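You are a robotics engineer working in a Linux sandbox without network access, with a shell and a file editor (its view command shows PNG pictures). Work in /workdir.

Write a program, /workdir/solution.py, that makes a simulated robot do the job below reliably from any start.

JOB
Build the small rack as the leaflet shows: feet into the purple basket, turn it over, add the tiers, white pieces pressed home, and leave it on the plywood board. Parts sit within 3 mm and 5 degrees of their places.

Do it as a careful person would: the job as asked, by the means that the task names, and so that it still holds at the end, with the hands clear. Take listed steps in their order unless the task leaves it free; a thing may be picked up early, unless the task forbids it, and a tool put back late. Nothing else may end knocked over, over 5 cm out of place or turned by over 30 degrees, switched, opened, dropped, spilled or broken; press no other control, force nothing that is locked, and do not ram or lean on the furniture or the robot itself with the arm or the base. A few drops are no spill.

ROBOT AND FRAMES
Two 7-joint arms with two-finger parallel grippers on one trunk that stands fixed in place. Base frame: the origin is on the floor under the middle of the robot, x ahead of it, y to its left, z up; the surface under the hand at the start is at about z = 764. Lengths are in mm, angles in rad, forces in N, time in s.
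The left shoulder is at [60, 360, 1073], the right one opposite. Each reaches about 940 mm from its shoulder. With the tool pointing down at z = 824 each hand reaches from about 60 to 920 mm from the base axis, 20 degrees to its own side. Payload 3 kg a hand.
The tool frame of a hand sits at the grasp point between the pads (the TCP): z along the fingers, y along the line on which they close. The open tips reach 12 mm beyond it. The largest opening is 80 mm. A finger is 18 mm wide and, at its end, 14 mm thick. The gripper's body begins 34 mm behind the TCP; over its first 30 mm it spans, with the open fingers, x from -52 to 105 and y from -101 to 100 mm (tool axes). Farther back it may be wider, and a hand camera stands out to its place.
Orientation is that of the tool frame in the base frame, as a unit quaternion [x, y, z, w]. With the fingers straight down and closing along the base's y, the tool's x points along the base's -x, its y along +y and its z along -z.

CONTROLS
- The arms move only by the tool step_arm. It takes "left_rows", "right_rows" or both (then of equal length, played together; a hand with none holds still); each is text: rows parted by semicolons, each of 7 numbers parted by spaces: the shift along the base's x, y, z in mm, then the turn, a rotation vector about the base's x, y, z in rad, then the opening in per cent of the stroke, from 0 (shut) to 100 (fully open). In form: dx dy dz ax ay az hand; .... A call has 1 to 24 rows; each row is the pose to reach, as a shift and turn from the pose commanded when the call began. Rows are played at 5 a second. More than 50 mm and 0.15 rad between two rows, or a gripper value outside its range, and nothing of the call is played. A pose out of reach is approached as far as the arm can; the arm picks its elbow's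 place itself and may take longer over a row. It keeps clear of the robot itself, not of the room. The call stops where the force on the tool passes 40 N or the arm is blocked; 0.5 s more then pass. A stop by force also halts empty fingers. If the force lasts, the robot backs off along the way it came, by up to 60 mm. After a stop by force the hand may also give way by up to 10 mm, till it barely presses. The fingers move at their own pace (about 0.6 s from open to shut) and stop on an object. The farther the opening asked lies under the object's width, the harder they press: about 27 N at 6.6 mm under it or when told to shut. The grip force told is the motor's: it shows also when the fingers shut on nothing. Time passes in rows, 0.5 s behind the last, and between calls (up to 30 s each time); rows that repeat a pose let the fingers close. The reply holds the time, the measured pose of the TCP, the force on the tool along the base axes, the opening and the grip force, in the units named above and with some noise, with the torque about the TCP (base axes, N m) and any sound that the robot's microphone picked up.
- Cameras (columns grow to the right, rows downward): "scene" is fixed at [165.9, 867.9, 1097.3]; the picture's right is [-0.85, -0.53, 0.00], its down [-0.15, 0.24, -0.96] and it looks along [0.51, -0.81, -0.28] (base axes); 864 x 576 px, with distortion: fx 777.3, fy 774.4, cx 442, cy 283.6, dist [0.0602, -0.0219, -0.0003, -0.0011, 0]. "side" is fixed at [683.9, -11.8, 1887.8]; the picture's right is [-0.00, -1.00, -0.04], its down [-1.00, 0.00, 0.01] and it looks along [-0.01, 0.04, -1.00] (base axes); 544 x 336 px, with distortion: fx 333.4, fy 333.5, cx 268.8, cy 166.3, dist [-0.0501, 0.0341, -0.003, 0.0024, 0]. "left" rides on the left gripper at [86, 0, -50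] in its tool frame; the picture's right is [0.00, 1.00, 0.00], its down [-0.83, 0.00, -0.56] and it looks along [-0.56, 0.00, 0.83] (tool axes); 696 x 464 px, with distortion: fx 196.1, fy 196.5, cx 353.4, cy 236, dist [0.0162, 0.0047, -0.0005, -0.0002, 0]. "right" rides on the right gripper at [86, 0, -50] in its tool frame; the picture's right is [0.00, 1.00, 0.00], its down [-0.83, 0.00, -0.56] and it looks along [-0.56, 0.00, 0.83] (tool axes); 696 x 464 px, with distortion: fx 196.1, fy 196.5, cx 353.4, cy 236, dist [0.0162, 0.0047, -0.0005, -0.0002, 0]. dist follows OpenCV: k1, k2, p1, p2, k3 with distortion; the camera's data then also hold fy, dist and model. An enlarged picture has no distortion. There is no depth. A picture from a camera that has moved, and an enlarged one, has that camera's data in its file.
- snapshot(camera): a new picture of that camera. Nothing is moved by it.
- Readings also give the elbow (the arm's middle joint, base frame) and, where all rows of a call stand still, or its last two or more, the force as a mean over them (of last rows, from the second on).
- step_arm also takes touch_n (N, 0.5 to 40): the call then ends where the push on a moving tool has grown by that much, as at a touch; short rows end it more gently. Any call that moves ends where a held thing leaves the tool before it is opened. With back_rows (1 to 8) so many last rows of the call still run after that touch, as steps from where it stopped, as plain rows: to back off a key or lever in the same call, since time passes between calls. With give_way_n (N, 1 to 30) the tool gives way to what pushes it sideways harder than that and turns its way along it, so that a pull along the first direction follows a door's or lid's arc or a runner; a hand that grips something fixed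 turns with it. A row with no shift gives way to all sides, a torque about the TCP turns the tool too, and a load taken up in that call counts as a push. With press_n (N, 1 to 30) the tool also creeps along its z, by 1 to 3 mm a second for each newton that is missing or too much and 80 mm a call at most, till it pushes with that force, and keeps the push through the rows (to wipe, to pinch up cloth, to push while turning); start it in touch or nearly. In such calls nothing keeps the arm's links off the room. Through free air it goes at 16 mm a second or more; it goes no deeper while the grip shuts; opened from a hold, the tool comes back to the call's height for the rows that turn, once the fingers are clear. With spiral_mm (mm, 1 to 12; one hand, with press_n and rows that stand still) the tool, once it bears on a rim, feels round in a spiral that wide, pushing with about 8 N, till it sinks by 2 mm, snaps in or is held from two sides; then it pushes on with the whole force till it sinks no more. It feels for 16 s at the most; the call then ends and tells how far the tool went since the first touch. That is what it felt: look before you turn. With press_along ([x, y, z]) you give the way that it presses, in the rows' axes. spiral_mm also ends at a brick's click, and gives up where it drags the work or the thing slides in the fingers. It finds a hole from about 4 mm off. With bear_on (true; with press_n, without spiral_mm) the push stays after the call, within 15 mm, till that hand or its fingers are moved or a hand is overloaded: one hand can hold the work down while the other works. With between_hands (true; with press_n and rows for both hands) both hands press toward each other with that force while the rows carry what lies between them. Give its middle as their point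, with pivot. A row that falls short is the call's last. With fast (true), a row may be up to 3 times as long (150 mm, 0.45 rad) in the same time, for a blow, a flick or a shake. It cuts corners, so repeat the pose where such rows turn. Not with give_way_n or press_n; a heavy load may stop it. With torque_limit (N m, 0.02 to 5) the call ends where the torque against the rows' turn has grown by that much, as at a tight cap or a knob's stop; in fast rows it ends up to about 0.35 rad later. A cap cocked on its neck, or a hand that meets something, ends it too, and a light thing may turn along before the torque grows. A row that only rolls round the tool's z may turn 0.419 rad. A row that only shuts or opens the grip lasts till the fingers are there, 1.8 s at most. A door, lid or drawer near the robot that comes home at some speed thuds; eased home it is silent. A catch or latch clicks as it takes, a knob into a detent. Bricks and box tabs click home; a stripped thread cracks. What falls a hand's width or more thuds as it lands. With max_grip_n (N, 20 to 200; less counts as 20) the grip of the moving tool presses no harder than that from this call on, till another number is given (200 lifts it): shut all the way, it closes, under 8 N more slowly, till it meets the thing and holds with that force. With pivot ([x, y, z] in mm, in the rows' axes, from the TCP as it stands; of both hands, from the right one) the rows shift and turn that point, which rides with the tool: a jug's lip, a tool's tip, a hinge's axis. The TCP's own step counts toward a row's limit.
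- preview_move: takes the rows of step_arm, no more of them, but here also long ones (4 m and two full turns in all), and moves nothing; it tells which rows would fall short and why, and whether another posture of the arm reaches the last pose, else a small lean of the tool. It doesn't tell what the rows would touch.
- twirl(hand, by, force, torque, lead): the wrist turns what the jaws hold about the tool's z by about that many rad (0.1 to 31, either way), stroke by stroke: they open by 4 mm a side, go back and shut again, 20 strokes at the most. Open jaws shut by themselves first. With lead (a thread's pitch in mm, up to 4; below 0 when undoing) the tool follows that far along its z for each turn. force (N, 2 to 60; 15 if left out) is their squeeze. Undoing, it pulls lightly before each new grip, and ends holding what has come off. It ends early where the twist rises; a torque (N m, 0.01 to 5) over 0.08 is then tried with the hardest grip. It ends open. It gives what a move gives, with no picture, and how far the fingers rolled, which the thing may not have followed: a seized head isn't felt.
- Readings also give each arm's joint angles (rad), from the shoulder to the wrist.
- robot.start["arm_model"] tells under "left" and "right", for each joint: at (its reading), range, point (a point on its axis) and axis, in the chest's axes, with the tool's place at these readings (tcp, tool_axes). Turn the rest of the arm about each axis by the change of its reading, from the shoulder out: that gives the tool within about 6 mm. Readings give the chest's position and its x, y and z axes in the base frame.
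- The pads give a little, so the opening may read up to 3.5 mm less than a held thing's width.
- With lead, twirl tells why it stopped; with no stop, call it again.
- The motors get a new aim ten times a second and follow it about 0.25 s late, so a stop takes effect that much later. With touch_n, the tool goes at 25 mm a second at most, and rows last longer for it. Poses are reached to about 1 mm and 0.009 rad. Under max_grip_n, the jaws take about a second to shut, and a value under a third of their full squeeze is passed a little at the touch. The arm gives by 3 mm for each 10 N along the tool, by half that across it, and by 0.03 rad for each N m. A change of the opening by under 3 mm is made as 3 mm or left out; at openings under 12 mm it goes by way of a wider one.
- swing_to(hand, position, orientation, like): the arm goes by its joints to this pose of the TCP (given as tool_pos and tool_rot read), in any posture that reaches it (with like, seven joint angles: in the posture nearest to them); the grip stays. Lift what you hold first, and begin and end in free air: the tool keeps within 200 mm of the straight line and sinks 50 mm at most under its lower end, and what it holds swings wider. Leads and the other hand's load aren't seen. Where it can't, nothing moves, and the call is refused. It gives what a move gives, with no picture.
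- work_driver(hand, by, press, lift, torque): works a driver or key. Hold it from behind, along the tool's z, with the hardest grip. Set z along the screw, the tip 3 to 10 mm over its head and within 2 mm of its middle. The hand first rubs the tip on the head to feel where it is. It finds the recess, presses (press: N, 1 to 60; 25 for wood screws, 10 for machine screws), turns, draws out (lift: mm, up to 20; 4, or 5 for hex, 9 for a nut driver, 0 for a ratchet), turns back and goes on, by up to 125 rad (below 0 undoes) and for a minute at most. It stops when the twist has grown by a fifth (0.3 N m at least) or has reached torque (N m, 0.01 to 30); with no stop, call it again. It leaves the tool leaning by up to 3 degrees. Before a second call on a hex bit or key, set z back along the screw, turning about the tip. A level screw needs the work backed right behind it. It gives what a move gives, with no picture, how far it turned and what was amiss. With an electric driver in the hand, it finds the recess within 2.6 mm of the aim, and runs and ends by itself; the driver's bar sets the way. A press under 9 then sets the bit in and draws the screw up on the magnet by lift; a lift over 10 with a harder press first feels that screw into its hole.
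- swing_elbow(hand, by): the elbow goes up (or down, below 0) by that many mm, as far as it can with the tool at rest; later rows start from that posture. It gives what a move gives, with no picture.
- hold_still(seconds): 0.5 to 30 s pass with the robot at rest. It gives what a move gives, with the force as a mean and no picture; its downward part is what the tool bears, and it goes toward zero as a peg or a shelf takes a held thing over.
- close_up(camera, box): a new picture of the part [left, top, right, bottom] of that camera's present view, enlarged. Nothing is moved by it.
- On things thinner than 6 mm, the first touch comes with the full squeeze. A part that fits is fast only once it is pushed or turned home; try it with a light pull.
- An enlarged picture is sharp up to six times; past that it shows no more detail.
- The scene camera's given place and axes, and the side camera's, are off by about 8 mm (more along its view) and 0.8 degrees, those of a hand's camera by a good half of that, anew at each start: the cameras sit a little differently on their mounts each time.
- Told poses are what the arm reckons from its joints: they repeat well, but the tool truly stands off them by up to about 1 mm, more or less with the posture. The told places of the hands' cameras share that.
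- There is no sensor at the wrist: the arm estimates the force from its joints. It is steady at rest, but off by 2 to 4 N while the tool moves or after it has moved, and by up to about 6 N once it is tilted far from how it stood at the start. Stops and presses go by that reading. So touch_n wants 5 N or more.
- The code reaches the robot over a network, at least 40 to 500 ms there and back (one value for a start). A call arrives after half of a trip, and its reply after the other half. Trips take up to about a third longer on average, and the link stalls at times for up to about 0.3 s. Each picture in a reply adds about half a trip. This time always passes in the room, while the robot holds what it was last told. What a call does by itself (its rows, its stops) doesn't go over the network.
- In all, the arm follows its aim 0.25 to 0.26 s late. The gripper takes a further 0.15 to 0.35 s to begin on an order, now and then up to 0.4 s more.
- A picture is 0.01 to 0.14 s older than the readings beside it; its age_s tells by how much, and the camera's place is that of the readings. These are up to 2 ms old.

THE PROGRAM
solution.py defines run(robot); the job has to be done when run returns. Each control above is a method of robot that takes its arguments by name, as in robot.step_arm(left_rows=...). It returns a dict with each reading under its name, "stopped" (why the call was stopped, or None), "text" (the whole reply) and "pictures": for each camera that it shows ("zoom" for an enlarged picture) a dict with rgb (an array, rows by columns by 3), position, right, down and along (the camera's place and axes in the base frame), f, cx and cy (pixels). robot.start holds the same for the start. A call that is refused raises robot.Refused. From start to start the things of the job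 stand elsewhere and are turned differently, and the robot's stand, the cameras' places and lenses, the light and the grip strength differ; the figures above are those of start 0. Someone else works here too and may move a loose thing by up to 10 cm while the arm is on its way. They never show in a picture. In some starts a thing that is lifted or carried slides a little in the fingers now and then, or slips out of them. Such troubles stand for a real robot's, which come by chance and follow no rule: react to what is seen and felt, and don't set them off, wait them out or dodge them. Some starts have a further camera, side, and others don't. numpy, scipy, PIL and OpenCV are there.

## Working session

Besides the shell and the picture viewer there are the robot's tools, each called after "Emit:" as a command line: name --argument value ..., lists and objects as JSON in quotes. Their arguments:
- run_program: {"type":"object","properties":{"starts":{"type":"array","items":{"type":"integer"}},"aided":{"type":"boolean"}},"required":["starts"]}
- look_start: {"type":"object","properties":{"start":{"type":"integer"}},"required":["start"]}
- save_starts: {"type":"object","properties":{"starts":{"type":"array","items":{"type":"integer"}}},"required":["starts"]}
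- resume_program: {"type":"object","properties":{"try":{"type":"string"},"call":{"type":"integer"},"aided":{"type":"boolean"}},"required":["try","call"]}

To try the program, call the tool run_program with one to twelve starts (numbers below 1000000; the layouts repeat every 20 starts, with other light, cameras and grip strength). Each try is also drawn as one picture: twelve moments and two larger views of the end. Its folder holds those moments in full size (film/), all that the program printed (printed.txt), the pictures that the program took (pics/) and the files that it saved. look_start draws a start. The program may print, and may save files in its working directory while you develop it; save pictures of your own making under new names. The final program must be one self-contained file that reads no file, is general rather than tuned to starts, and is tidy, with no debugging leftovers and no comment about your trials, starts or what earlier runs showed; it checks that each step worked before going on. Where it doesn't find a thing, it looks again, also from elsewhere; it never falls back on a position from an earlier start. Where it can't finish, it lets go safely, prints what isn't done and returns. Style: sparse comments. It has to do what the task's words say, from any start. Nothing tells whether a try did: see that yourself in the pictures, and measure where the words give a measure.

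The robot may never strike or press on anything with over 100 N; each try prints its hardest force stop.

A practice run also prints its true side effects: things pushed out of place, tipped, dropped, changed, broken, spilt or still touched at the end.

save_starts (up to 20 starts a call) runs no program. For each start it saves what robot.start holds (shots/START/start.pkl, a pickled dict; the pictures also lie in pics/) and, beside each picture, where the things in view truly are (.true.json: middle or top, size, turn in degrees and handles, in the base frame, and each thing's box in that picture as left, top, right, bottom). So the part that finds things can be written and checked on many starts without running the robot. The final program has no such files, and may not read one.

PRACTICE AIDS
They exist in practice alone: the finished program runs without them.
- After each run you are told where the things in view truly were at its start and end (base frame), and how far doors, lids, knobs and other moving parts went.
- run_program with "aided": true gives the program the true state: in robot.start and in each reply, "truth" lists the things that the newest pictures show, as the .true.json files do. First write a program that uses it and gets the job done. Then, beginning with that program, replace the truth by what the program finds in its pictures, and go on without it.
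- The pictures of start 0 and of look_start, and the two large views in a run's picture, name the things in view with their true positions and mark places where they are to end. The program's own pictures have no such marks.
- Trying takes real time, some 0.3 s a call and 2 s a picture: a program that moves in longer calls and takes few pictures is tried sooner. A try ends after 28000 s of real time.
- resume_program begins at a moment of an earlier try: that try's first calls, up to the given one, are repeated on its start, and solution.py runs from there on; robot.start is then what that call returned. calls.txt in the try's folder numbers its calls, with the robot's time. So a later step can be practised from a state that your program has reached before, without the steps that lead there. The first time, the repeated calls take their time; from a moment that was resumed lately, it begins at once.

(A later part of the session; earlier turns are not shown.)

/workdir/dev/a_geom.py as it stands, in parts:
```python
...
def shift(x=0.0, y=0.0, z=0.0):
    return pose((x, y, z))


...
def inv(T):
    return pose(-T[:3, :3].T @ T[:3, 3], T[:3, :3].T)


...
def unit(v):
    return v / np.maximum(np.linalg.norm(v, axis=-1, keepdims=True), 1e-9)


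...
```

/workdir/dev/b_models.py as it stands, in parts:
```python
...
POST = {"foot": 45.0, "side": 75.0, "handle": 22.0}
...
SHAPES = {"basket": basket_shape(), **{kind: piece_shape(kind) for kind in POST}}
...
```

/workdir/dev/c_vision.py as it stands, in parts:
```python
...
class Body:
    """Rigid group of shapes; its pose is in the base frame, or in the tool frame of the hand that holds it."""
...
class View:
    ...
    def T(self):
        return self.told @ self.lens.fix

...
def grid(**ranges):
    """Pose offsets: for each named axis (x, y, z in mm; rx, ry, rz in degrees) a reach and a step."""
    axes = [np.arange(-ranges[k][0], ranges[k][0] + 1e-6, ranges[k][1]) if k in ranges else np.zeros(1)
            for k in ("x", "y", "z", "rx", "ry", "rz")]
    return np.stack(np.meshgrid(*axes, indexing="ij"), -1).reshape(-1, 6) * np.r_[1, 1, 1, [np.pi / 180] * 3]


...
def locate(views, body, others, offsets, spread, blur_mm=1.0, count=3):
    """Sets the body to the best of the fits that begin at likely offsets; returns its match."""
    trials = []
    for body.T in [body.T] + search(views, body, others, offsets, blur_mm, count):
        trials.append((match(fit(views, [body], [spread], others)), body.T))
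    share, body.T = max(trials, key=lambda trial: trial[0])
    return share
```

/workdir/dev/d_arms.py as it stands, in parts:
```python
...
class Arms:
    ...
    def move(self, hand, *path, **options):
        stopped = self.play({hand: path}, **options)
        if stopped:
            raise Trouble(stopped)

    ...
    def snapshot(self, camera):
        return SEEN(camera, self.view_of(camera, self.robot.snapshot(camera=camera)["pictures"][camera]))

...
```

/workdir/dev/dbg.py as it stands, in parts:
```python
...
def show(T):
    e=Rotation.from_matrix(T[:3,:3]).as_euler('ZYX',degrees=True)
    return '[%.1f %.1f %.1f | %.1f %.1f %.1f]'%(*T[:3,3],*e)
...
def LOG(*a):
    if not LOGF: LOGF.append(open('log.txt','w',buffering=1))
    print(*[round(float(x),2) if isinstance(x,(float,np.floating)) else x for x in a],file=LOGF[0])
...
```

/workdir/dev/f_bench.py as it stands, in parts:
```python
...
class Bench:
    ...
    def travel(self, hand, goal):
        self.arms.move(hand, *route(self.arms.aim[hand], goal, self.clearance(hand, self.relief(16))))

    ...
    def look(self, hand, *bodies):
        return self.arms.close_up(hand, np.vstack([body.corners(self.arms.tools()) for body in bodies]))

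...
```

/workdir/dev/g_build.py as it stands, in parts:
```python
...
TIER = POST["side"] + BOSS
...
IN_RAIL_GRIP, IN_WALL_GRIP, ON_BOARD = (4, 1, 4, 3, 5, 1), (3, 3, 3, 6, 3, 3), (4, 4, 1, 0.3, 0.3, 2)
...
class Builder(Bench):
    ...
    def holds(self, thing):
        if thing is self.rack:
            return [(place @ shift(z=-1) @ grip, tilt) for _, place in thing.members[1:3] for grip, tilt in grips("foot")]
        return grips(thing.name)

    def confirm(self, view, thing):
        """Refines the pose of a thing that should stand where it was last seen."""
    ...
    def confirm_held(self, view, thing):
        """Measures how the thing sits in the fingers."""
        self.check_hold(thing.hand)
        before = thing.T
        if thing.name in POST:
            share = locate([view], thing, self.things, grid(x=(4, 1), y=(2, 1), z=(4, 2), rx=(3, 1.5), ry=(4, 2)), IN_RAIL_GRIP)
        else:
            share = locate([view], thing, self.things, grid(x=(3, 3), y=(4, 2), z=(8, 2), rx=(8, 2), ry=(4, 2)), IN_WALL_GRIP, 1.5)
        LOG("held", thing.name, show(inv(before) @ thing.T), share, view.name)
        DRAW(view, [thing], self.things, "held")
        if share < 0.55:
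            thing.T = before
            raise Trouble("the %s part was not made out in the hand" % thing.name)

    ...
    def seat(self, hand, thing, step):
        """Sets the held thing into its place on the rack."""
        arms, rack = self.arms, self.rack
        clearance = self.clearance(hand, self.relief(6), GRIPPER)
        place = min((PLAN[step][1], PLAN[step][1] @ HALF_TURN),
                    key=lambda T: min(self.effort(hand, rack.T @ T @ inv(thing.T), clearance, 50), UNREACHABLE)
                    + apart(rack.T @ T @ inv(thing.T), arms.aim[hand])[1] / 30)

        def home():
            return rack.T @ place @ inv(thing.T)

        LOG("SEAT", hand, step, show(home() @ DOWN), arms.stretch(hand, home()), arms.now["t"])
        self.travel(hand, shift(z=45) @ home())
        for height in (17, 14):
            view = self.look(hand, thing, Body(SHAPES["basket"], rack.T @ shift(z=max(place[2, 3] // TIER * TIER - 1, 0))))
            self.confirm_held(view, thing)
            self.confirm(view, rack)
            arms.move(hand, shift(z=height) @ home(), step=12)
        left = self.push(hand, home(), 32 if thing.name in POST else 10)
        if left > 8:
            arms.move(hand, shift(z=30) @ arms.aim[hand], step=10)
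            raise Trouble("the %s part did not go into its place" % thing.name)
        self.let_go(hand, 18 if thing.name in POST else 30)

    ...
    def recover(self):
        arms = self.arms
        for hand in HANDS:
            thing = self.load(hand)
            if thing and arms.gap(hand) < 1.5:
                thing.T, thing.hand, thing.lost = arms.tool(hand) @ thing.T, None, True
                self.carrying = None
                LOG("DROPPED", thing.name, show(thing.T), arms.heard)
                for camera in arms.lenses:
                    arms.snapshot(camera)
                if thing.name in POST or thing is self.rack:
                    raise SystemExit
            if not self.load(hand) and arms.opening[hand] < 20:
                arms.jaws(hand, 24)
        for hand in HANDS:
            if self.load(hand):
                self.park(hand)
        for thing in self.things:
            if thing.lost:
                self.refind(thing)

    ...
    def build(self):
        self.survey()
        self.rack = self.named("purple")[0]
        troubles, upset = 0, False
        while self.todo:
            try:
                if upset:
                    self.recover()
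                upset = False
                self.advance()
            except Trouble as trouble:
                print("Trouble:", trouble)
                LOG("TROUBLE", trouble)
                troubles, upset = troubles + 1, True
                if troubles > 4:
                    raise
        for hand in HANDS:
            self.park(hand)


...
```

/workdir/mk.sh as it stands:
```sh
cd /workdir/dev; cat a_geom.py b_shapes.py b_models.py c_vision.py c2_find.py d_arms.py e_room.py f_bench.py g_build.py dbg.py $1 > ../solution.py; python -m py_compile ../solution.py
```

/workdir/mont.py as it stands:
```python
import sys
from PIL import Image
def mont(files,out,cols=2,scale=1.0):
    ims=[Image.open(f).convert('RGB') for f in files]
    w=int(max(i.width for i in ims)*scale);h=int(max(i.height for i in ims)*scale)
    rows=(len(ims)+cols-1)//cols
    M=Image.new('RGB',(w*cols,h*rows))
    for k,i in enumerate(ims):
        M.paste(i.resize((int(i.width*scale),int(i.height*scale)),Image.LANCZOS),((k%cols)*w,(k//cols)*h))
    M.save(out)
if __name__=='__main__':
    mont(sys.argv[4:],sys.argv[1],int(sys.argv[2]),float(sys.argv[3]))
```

```bash
cd /workdir/runs; grep -n 'SEAT' 011_start23/log.txt; awk '/SEAT (left|right) 4 /{c++} c>=1' 011_start23/log.txt | head -75 | cut -c1-170
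```

```text
79:SEAT left 0 [655.8 245.1 832.0 | 0.1 -0.1 0.1] 519.83 92.1
109:SEAT left 1 [656.8 74.8 831.7 | 0.3 0.1 0.3] 575.09 115.6
170:SEAT left 3 [558.7 202.8 912.3 | -0.2 0.2 -0.1] 437.98 184.7
201:SEAT right 2 [556.0 36.2 912.2 | 0.1 0.1 -0.6] 550.4 213.7
232:SEAT left 4 [501.3 117.1 937.3 | -89.4 0.5 8.9] 394.16 243.9
249:SEAT left 4 [503.9 117.3 936.2 | -89.3 0.6 9.9] 393.21 262.2
265:SEAT left 4 [504.8 126.4 936.3 | -89.1 0.7 10.0] 389.17 278.2
295:SEAT left 6 [553.1 203.2 1014.3 | 1.2 -0.6 0.2] 452.28 306.3
328:SEAT right 5 [557.3 35.1 1014.2 | 0.9 0.2 -0.8] 569.34 337.5
360:SEAT right 7 [501.4 117.9 1039.3 | 90.8 0.3 -9.4] 564.67 365.2
391:SEAT left 9 [557.1 203.1 1087.1 | 0.3 -0.4 0.1] 484.98 398.0
444:SEAT right 8 [558.3 33.5 1086.0 | 0.2 -0.1 0.1] 589.11 445.7
SEAT left 4 [501.3 117.1 937.3 | -89.4 0.5 8.9] 394.16 243.9
      #169 t248 l p[501. 117. 983.] e[ 0.1 -0.   0.8] a[-0.   0.5 -0. ] F[1. 2. 0.] gap9.1 st405 q[ 0.  -0.1  0.5  2.4 -0.1  0.7 -1. ] 
held pink [-0.1 -1.3 0.1 | -0.1 0.0 0.7] 0.95 v049_left
confirm purple [555.0 119.3 843.1 | -89.3 0.2 -0.1] 0.99 v049_left
      #171 t250 l p[499. 118. 954.] e[ 0.2 -0.4  0.2] a[-0.   0.2 -0.1] F[ 0. -0. -0.] gap9.1 st393 q[ 0.  -0.   0.5  2.5 -0.2  0.6 -0.9] 
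held pink [0.4 0.1 0.0 | -0.0 -0.0 0.1] 0.96 v050_left
confirm purple [559.9 119.0 843.1 | -89.4 0.2 -0.0] 1.0 v050_left
      #173 t252 l p[504. 117. 950.] e[ 0.2 -0.1 -0.4] a[0.  0.4 0. ] F[-0. -0.  1.] gap9.1 st397 q[ 0.   0.   0.5  2.4 -0.2  0.6 -0.9] 
      #174 t253 l p[504. 117. 948.] e[ 0.4 -0.5  2.5] a[-0.2  0.4 -0.1] F[-2.  1.  6.] gap9.1 st396 q[ 0.   0.   0.5  2.5 -0.2  0.5 -0.9] 
  push [ 0.4 -0.5 11.5] [-2.  1.  6.] 
      #175 t254 l p[504. 117. 948.] e[ 0.7 -0.9  6.1] a[-0.1  0.3 -0.1] F[-2.  1. 12.] gap9.1 st396 q[ 0.   0.   0.5  2.5 -0.2  0.5 -0.9] 
  push [ 0.4 -0.5 11.5] [-2.  1. 12.] 
      #176 t255 l p[504. 117. 948.] e[0.1 0.  0.2] a[-0.1  0.1  0.1] F[-1. -0.  2.] gap9.1 st396 q[ 0.   0.   0.5  2.5 -0.2  0.5 -0.9] 
      #177 t256 l p[505. 116. 978.] e[ 0.4 -0.4  0.6] a[0.2 0.2 0. ] F[ 0. -1. -1.] gap9.1 st404 q[ 0.  -0.1  0.5  2.4 -0.1  0.6 -1. ] 
TROUBLE the pink part did not go into its place
      #178 t258 r p[ 380. -371. 1172.] e[0.  0.3 0.2] a[-0.2  0.3  0. ] F[ 0. -0. -2.] gap24.1 st385 q[ 2.6  0.8 -2.8  2.5  0.3  1.5 -0.3] 
      #179 t261 l p[ 380.  528. 1172.] e[-0.5 -0.3  0.1] a[-0.2 -0.  -0.1] F[1. 1. 1.] gap9.1 st410 q[-0.5 -0.6  0.   2.4  0.   1.4 -0.5] 
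SEAT left 4 [503.9 117.3 936.2 | -89.3 0.6 9.9] 393.21 262.2
      #181 t266 l p[504. 117. 981.] e[0.1 0.1 0. ] a[0.1 0.1 0.3] F[-1.  1.  2.] gap9.1 st403 q[ 0.  -0.1  0.5  2.4 -0.1  0.6 -1. ] 
held pink [-0.2 -0.4 -0.6 | 0.0 -0.0 0.2] 0.95 v051_left
confirm purple [555.5 119.6 843.0 | -89.2 0.3 -0.2] 0.99 v051_left
      #183 t268 l p[500. 117. 954.] e[ 0.1 -0.4  0.3] a[0.1 0.1 0.1] F[1. 1. 1.] gap9.1 st393 q[ 0.  -0.   0.5  2.5 -0.2  0.6 -0.9] 
held pink [-0.0 0.2 0.1 | 0.0 -0.0 0.0] 0.96 v052_left
confirm purple [560.9 128.3 842.9 | -89.2 0.3 -0.0] 0.96 v052_left
      #185 t269 l p[505. 127. 950.] e[0.1 0.5 0.2] a[0.1 0.3 0. ] F[ 1. -2.  1.] gap9.1 st392 q[ 0.  -0.   0.5  2.5 -0.2  0.5 -0.9] 
      #186 t270 l p[505. 126. 947.] e[ 0.6 -0.2  2.1] a[-0.2  0.2  0. ] F[-0.  0.  5.] gap9.1 st392 q[ 0.   0.   0.5  2.5 -0.2  0.5 -0.9] 
  push [ 0.6 -0.2 11.1] [-0.  0.  5.] 
      #187 t272 l p[505. 126. 947.] e[ 1.1 -0.5  6. ] a[-0.2  0.   0. ] F[-1.  0. 14.] gap9.1 st391 q[ 0.   0.   0.5  2.5 -0.2  0.5 -0.9] 
  push [ 0.6 -0.3 11. ] [-1.  0. 14.] 
      #188 t273 l p[506. 126. 947.] e[ 0.2 -0.1  0.1] a[-0.   0.2  0. ] F[1. 0. 2.] gap9.1 st392 q[ 0.   0.   0.5  2.5 -0.2  0.5 -0.9] 
      #189 t274 l p[505. 126. 978.] e[-0.2  0.   0.5] a[0.2 0.2 0. ] F[ 1.  2. -1.] gap9.1 st399 q[ 0.  -0.1  0.5  2.4 -0.1  0.6 -1. ] 
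TROUBLE the pink part did not go into its place
      #190 t277 l p[ 380.  528. 1172.] e[-0.1  0.  -0.1] a[ 0.   0.1 -0. ] F[ 0. -1.  1.] gap9.1 st410 q[-0.5 -0.6  0.   2.4  0.   1.4 -0.5] 
SEAT left 4 [504.8 126.4 936.3 | -89.1 0.7 10.0] 389.17 278.2
      #192 t282 l p[505. 127. 981.] e[0.3 0.3 0.1] a[-0.   0.2  0. ] F[-0.  2.  1.] gap9.1 st399 q[ 0.  -0.1  0.5  2.4 -0.1  0.6 -1. ] 
held pink [-0.4 0.2 0.2 | -0.1 0.3 0.1] 0.98 v053_left
confirm purple [555.4 119.5 843.3 | -89.2 0.3 -0.2] 0.95 v053_left
      #194 t284 l p[500. 118. 954.] e[ 0.1 -0.2  0.5] a[-0.3  0.1 -0. ] F[-1. -1.  1.] gap9.1 st393 q[ 0.  -0.   0.5  2.5 -0.2  0.6 -0.9] 
held pink [0.6 -0.2 -0.2 | 0.0 -0.0 -0.0] 0.95 v054_left
confirm purple [555.6 119.9 843.2 | -89.0 0.3 0.2] 0.95 v054_left
      #196 t285 l p[500. 118. 951.] e[0.3 0.2 0.3] a[-0.1  0.1 -0.2] F[1. 0. 1.] gap9.1 st391 q[ 0.  -0.   0.5  2.5 -0.2  0.5 -0.9] 
      #197 t286 l p[500. 118. 945.] e[ 0.3  0.2 -0.3] a[-0.1  0.1 -0.2] F[ 1. -1.  2.] gap9.1 st390 q[ 0.   0.   0.5  2.5 -0.2  0.5 -0.9] 
  push [0.3 0.2 8.7] [ 1. -1.  2.] 
      #198 t288 l p[500. 118. 941.] e[ 0.8  0.2 -0.2] a[-0.   0.  -0.2] F[-1. -0.  0.] gap9.1 st390 q[ 0.   0.   0.5  2.5 -0.2  0.5 -0.9] 
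  push [0.6 0.1 4.8] [-1. -0.  0.] 
      #199 t289 l p[499. 117. 937.] e[ 0.5 -0.  -0.3] a[-0.1  0.1 -0.2] F[-0.  0.  2.] gap9.1 st389 q[ 0.   0.   0.5  2.5 -0.2  0.5 -0.8] 
  push [-0.2 -0.2  0.7] [-0.  0.  2.] 
      #200 t290 l p[499. 117. 937.] e[ 0.3 -0.3  3.3] a[-0.4 -0.2 -0.2] F[0. 1. 8.] gap9.1 st387 q[ 0.   0.   0.5  2.5 -0.2  0.5 -0.9] 
  push [-0.2 -0.3  0.3] [0. 1. 8.] 
      #201 t291 l p[499. 117. 937.] e[ 0.5 -0.4  5.5] a[-0.4 -0.  -0.2] F[-3.  1. 13.] gap9.1 st388 q[ 0.   0.   0.5  2.5 -0.2  0.5 -0.9] 
  push [ 0.1 -0.2  0.2] [-3.  1. 13.] 
      #202 t292 l p[499. 117. 937.] e[0.1 0.  0.1] a[ 0.  0. -0.] F[1. 1. 2.] gap9.1 st388 q[ 0.   0.   0.5  2.5 -0.2  0.5 -0.9] 
      #203 t294 l p[499. 117. 937.] e[0.1 0.  0.1] a[ 0.  0. -0.] F[1. 1. 2.] gap30.1 st388 q[ 0.   0.   0.5  2.5 -0.2  0.5 -0.9] 
      #204 t295 l p[492. 117. 978.] e[ 0.3 -0.3  0.4] a[ 0.  0. -0.] F[-0.  0.  1.] gap30.1 st390 q[ 0.  -0.1  0.5  2.5 -0.1  0.6 -0.9] 
misfit pink [-0.3 1.2 -0.0 | -0.2 -0.3 -0.8] 0.92 0.97 v055_left
PICK left side [713.7 515.8 852.3 | 0.3 0.0 -0.2] 584.6 295.3
      #206 t300 l p[713. 517. 894.] e[-0.6  0.8 -0.7] a[0.1 0.1 0.2] F[-2. -0.  0.] gap30.1 st585 q[-0.3  0.6  0.1  1.7 -0.1  0.9 -0.2] 
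confirm side [714.2 515.8 783.6 | 0.1 0.1 0.0] 0.88 v056_left
      #208 t301 l p[714. 516. 876.] e[-0.1 -0.   0.4] a[-0.  -0.2  0.2] F[-1. -1.  1.] gap30.1 st584 q[-0.3  0.6  0.1  1.7 -0.1  0.8 -0.2] 
      #209 t303 l p[715. 516. 852.] e[ 0.7 -0.   0.1] a[-0.1 -0.1  0.2] F[1. 2. 3.] gap30.1 st586 q[-0.3  0.7  0.1  1.7 -0.1  0.8 -0.2] 
      #210 t305 l p[715. 516. 852.] e[ 0.7 -0.   0.1] a[-0.1 -0.1  0.2] F[1. 2. 3.] gap5.2 st586 q[-0.3  0.7  0.1  1.7 -0.1  0.8 -0.2] 
gap 5.2
      #211 t306 l p[715. 516. 868.] e[0.6 0.1 0.2] a[-0.1 -0.1  0.2] F[-1.  2.  0.] gap5.2 st585 q[-0.3  0.6  0.1  1.7 -0.1  0.8 -0.2] 
SEAT left 6 [553.1 203.2 1014.3 | 1.2 -0.6 0.2] 452.28 306.3
      #212 t309 l p[ 553.  203. 1059.] e[ 0.2 -0.2 -0.1] a[ 0.1 -0.1  0.2] F[0. 1. 1.] gap5.2 st469 q[-0.  -0.1  0.3  2.2  0.   1.   0.3] 
held side [-0.1 -0.4 -0.3 | 0.3 0.1 -0.4] 0.95 v057_left
confirm purple [555.7 118.7 843.7 | -89.1 0.0 0.0] 0.95 v057_left
      #214 t311 l p[ 556.  203. 1031.] e[ 0.6 -0.3 -0.2] a[0.2 0.1 0.3] F[1. 0. 2.] gap5.2 st463 q[-0.  -0.   0.3  2.2  0.   1.   0.3] 
held side [-0.2 -0.1 0.1 | -0.1 0.0 0.0] 0.95 v058_left
confirm purple [555.4 118.4 843.5 | -89.1 -0.0 -0.1] 0.95 v058_left
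      #216 t313 l p[ 555.  203. 1029.] e[ 0.1 -0.1  0.5] a[0.2 0.1 0.2] F[ 2. -2.  2.] gap5.2 st462 q[-0.  -0.   0.3  2.2  0.   1.   0.3] 
      #217 t314 l p[ 556.  203. 1024.] e[ 0.4 -0.1  0.5] a[0.2 0.1 0. ] F[-0.  1.  4.] gap5.2 st460 q[-0.  -0.   0.3  2.2  0.   0.9  0.3] 
  push [ 0.4 -0.1  9.5] [-0.  1.  4.] 
      #218 t315 l p[ 556.  203. 1022.] e[ 1.  -0.4  2.5] a[ 0.3 -0.   0. ] F[-2.  2.  7.] gap5.2 st459 q[-0.  -0.   0.3  2.2  0.   0.9  0.3] 
  push [ 0.7 -0.2  7.5] [-2.  2.  7.] 
```

```bash
cd /workdir/runs/011_start23; ls | grep -E 'v0(49|50|51|52)'; python /workdir/mont.py /workdir/tmp/m.png 2 0.8 v049_left_purple.jpg v050_left_purple.jpg v051_left_purple.jpg v052_left_purple.jpg
```

```text
v049_left.pkl
v049_left_held.jpg
v049_left_purple.jpg
v050_left.pkl
v050_left_held.jpg
v050_left_purple.jpg
v051_left.pkl
v051_left_held.jpg
v051_left_purple.jpg
v052_left.pkl
v052_left_held.jpg
v052_left_purple.jpg
```

View /workdir/tmp/m.png

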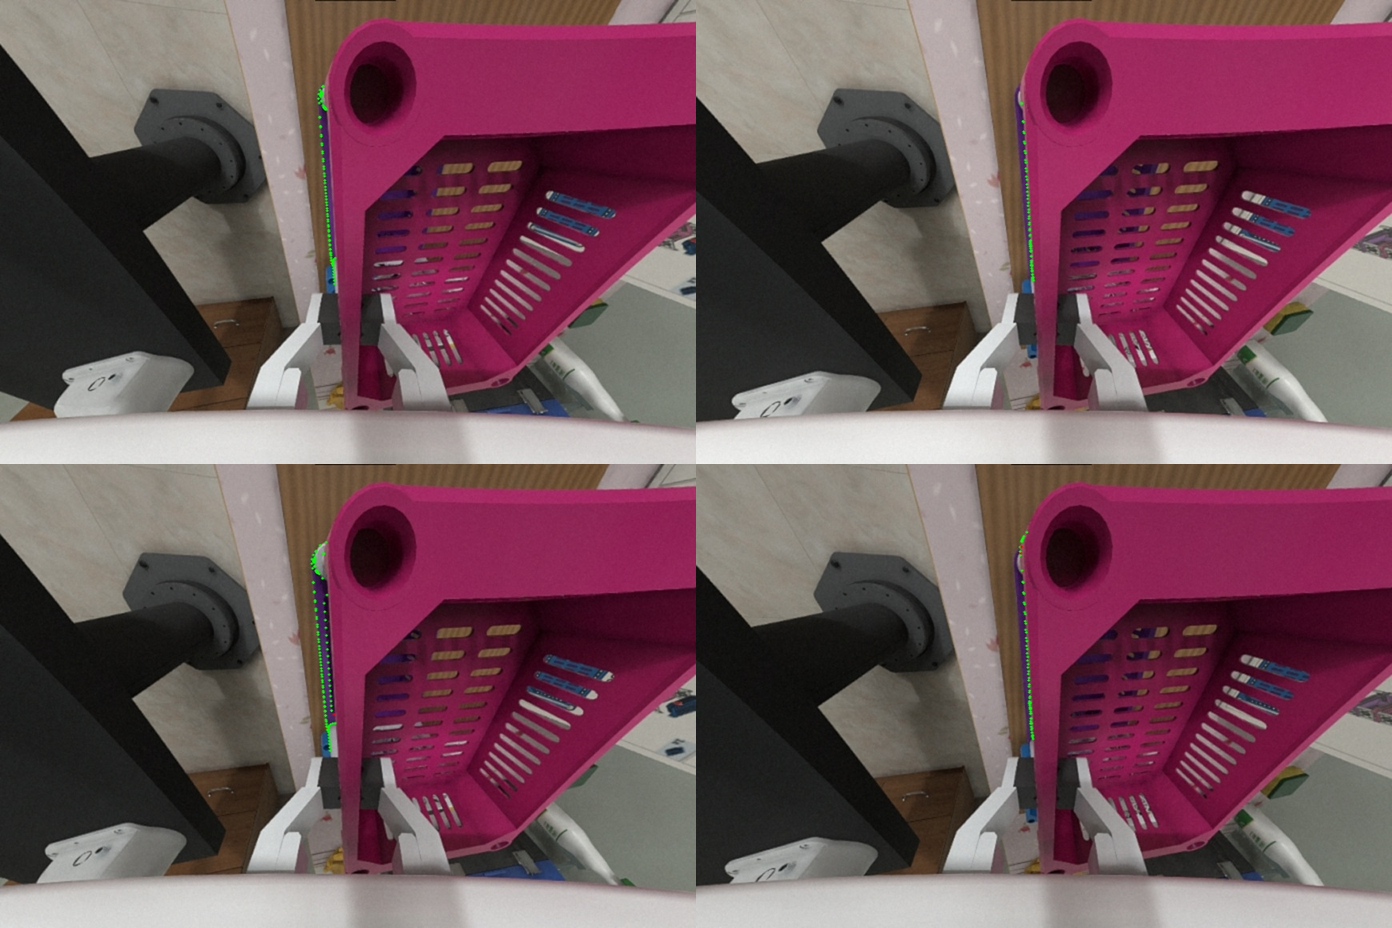

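```bash
cd /workdir/runs; sed -n 391,500p 011_start23/log.txt | grep -v '^      #' | cut -c1-130; grep -c . 011_start23/log.txt; for s in 21 22 30; do grep -v '^      #' 011_start$s/log.txt | grep -B9 -m1 'misfit handle' | cut -c1-100; done
```

```text
SEAT left 9 [557.1 203.1 1087.1 | 0.3 -0.4 0.1] 484.98 398.0
held handle [-0.6 0.2 0.2 | 0.1 -0.2 -0.6] 0.91 v069_left
confirm purple [556.4 119.4 843.1 | -89.5 -0.1 -0.1] 0.96 v069_left
held handle [-0.1 -0.1 -0.9 | 0.2 0.8 0.3] 0.93 v070_left
confirm purple [556.1 119.0 843.3 | -89.4 -0.1 -0.1] 0.96 v070_left
  push [ 1.  -0.1  9.6] [-0.  1.  2.] 
  push [ 0.4 -0.1  7.5] [ 1. -2.  6.] 
  push [ 0.1 -0.1  4.9] [-1. -0.  8.] 
  push [ 0.1 -0.3  2.9] [-1.  0. 12.] 
  push [ 0.2 -0.1 -0. ] [ 0.  0. 13.] heard: snap
  push [ 0.3 -0.  -0.7] [ 0.  1. 19.] heard: snap
misfit handle [-0.1 0.1 2.5 | -0.1 0.7 -0.0] 0.77 0.94 v071_left
  push [0.8 0.3 9.3] [-0.  1.  1.] 
  push [-0.1 -0.3  5.2] [-1.  2.  1.] 
  push [ 0.2 -0.2  1.7] [ 0. -1.  2.] 
  push [-0.3  0.5 -0.5] [-1. -1.  6.] 
  push [ 0.1  0.4 -0.6] [-2. -0. 14.] 
  push [ 0.2  0.3 -0.7] [-3.  0. 21.] 
  push [ 0.3 -0.2 -0.8] [-2.  1. 29.] 
  push [ 0.3 -0.1 -0.9] [-2.  0. 36.] 
misfit handle [0.0 -0.1 0.7 | 0.0 -0.3 -0.3] 0.87 0.95 v072_left
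PICK right handle [715.9 -75.5 821.2 | -0.1 0.3 0.2] 629.35 432.9
confirm handle [715.4 -75.0 783.7 | -0.1 -0.0 0.0] 0.98 v073_right
gap 5.2
SEAT right 8 [558.3 33.5 1086.0 | 0.2 -0.1 0.1] 589.11 445.7
held handle [0.2 -0.5 0.0 | -0.5 -0.1 0.4] 0.97 v074_right
confirm purple [557.5 117.3 843.4 | -89.9 -0.1 0.0] 0.97 v074_right
held handle [-0.4 -0.1 0.4 | -0.4 -0.0 -0.6] 0.99 v075_right
confirm purple [557.2 117.8 843.5 | -89.9 -0.1 -0.0] 0.96 v075_right
  push [0.  0.2 9.9] [2. 1. 1.] 
  push [0.2 0.2 8.3] [1. 0. 5.] 
  push [0.3 0.4 6.1] [-0. -1.  8.] 
  push [0.2 0.2 5. ] [-0. -0. 12.] 
  push [-0.2  0.1  1.6] [-1. -0. 14.] 
  push [ 0.1 -0.   0.2] [-1.  0. 19.] heard: snap
misfit handle [-0.2 -0.1 2.2 | 0.1 1.1 -0.5] 0.89 0.97 v076_right
  push [0.4 0.3 9.1] [ 0.  1. -1.] 
  push [0.3 0.2 5.5] [-0. -0. -1.] 
  push [-0.5 -0.4  1.3] [-0. -0. -0.] 
  push [ 0.1  0.1 -1.2] [-0. -2.  3.] 
  push [-0.2  0.1 -1.3] [ 0. -1. 10.] 
  push [ 0.   0.1 -1.3] [-1. -1. 15.] 
  push [ 0.3 -0.1 -1.4] [-2.  0. 20.] 
  push [ 0.4  0.2 -1.5] [-2. -1. 27.] 
  push [ 0.2  0.2 -1.6] [-2. -0. 34.] 
misfit handle [-0.2 0.0 -0.0 | -0.0 -0.1 0.1] 0.91 0.96 v077_right
490
confirm purple [513.7 72.1 843.6 | -89.9 -0.0 0.1] 0.97 v065_left
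held handle [-0.5 0.1 0.0 | -0.0 0.6 0.1] 0.97 v066_left
confirm purple [513.4 72.2 843.9 | -89.9 -0.0 0.1] 0.97 v066_left
  push [ 0.1 -0.4  9.3] [ 0. -1.  0.] 
  push [0.1 0.4 6.8] [-1. -0.  5.] 
  push [0.3 0.1 4.9] [-1.  0.  9.] 
  push [-0.   0.2  2.3] [-1. -0. 12.] 
  push [0.4 0.1 0. ] [-2. -0. 16.] 
  push [ 0.5  0.3 -0.9] [-1. -0. 21.] heard: snap
misfit handle [-0.1 0.1 0.5 | -0.1 -0.1 0.1] 0.86 0.95 v067_left
confirm purple [560.1 160.9 844.3 | -89.9 0.1 -0.1] 0.96 v065_left
held handle [-0.1 -0.2 -0.7 | 0.1 0.6 0.1] 0.97 v066_left
confirm purple [560.6 160.5 844.1 | -89.9 0.2 -0.1] 0.96 v066_left
  push [-0.2 -0.1  9.6] [ 1. -0. -1.] 
  push [0.3 0.1 7.5] [ 0. -1.  4.] 
  push [0.6 0.1 5.4] [-0.  0.  8.] 
  push [ 0.4 -0.6  4.2] [ 0.  1. 13.] 
  push [0.2 0.  2. ] [ 0. -1. 17.] 
  push [ 0.1  0.1 -0.3] [ 0. -1. 20.] heard: snap
misfit handle [-0.1 0.1 0.6 | -0.1 0.3 -0.2] 0.88 0.96 v067_left
confirm purple [663.3 165.2 844.6 | -90.6 -0.1 0.0] 0.96 v065_left
held handle [-0.5 -0.4 0.2 | -0.1 0.4 -0.0] 0.96 v066_left
confirm purple [663.1 165.4 844.6 | -90.6 -0.0 0.0] 0.97 v066_left
  push [-0.3 -0.1  9.5] [-0. -1.  2.] 
  push [ 0.  -0.2  8.1] [-1. -1.  6.] 
  push [ 0.5 -0.3  5.8] [-1. -0.  9.] 
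  push [ 0.4 -0.1  4.9] [-0. -1. 14.] 
  push [ 0.  -0.1  3.8] [ 0. -0. 19.] 
  push [ 0.3 -0.2 -0.4] [-0. -0. 20.] heard: snap
misfit handle [-0.1 0.1 0.2 | 0.0 0.2 -0.3] 0.94 0.98 v067_left
```

```bash
cd /workdir/dev && python - <<'E'
import re
s=open('c_vision.py').read()
s=s.replace('''    share, body.T = max(trials, key=lambda trial: trial[0])
    return share''','''    share, body.T = max(trials, key=lambda trial: trial[0] + 0.05 * (trial is trials[0]))
    return share''')
open('c_vision.py','w').write(s)
s=open('g_build.py').read()
s=s.replace('''        self.travel(hand, shift(z=45) @ home())
        for height in (17, 14):
            view = self.look(hand, thing, Body(SHAPES["basket"], rack.T @ shift(z=max(place[2, 3] // TIER * TIER - 1, 0))))
            self.confirm_held(view, thing)
            self.confirm(view, rack)
            arms.move(hand, shift(z=height) @ home(), step=12)
''','''        # A basket hides the rack from the hand's camera unless it is held to one side.
        aside = np.zeros(2) if thing.name in POST else 65 * unit((rack.T[:2, 3] - home()[:2, 3]))
        self.travel(hand, shift(*aside, 45 + 8 * aside.any()) @ home())
        for first, height in ((True, 17), (False, 14)):
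            view = self.look(hand, thing, Body(SHAPES["basket"], rack.T @ shift(z=max(place[2, 3] // TIER * TIER - 1, 0))))
            self.confirm_held(view, thing)
            if first or not aside.any():
                self.confirm(view, rack)
            if first and aside.any():
                arms.move(hand, shift(z=48) @ home(), step=25, rest=0)
            arms.move(hand, shift(z=height) @ home(), step=12)
''')
s=s.replace('''        LOG("held", thing.name''','''        if share < 0.75:
            LOG("held first", thing.name, show(inv(before) @ thing.T), share, view.name)
            first, thing.T = thing.T, before
            wide = grid(x=(16, 2), z=(14, 2), ry=(20, 2.5), rx=(4, 4)) if thing.name in POST else grid(x=(15, 3), y=(3, 3), z=(15, 3), rx=(12, 3), ry=(16, 4))
            again = locate([view], thing, self.things, wide, IN_RAIL_GRIP if thing.name in POST else IN_WALL_GRIP, 2.0, 5)
            share, thing.T = max((share, first), (again, thing.T), key=lambda t: t[0])
        LOG("held", thing.name''')
s=s.replace('''                LOG("TROUBLE", trouble)
''','''                LOG("TROUBLE", trouble, self.arms.heard)
                for camera in self.arms.lenses:
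                    self.arms.snapshot(camera)
''')
s=s.replace('''                for camera in arms.lenses:
                    arms.snapshot(camera)
                if thing''','''                if thing''')
open('g_build.py','w').write(s)
E
sh ../mk.sh; python dry.py 0 7 10 16
```

```text
0 (685, 60) site [-75. -40.] worst 670 Lfo+175/0 Rfo-175/0 Lpu+0/0 Lsi+295/0 Rsi-295/0 Lpi+275/8 Lsi+355/0 Rsi-355/0 Rbl-275/8 Lha+235/0 Rha-235/0 t1
7 (535, 260) site [-75. -50.] worst 630 Lfo+175/0 Lfo-175/0 Lpu+0/0 Lsi-355/0 Lsi+295/0 Lpi+275/8 Lsi+355/0 Lsi-295/0 Lbl-275/8 Lha+235/0 Rha-235/0 t1
10 (735, 210) site [-75. -40.] worst 677 Lfo+175/7 Lfo-175/20 Lpu+0/0 Lsi+295/7 Rsi-355/14 Lpi+275/8 Lsi+355/14 Rsi-295/20 Lbl-275/8 Lha+235/7 Rha-235/28 t1
16 (735, 110) site [-75. -40.] worst 668 Lfo+175/7 Rfo-175/20 Lpu+0/7 Lsi+355/7 Rsi-355/7 Lpi+275/8 Lsi+295/7 Rsi-295/7 Rbl-275/8 Lha+235/7 Rha-235/14 t1
```

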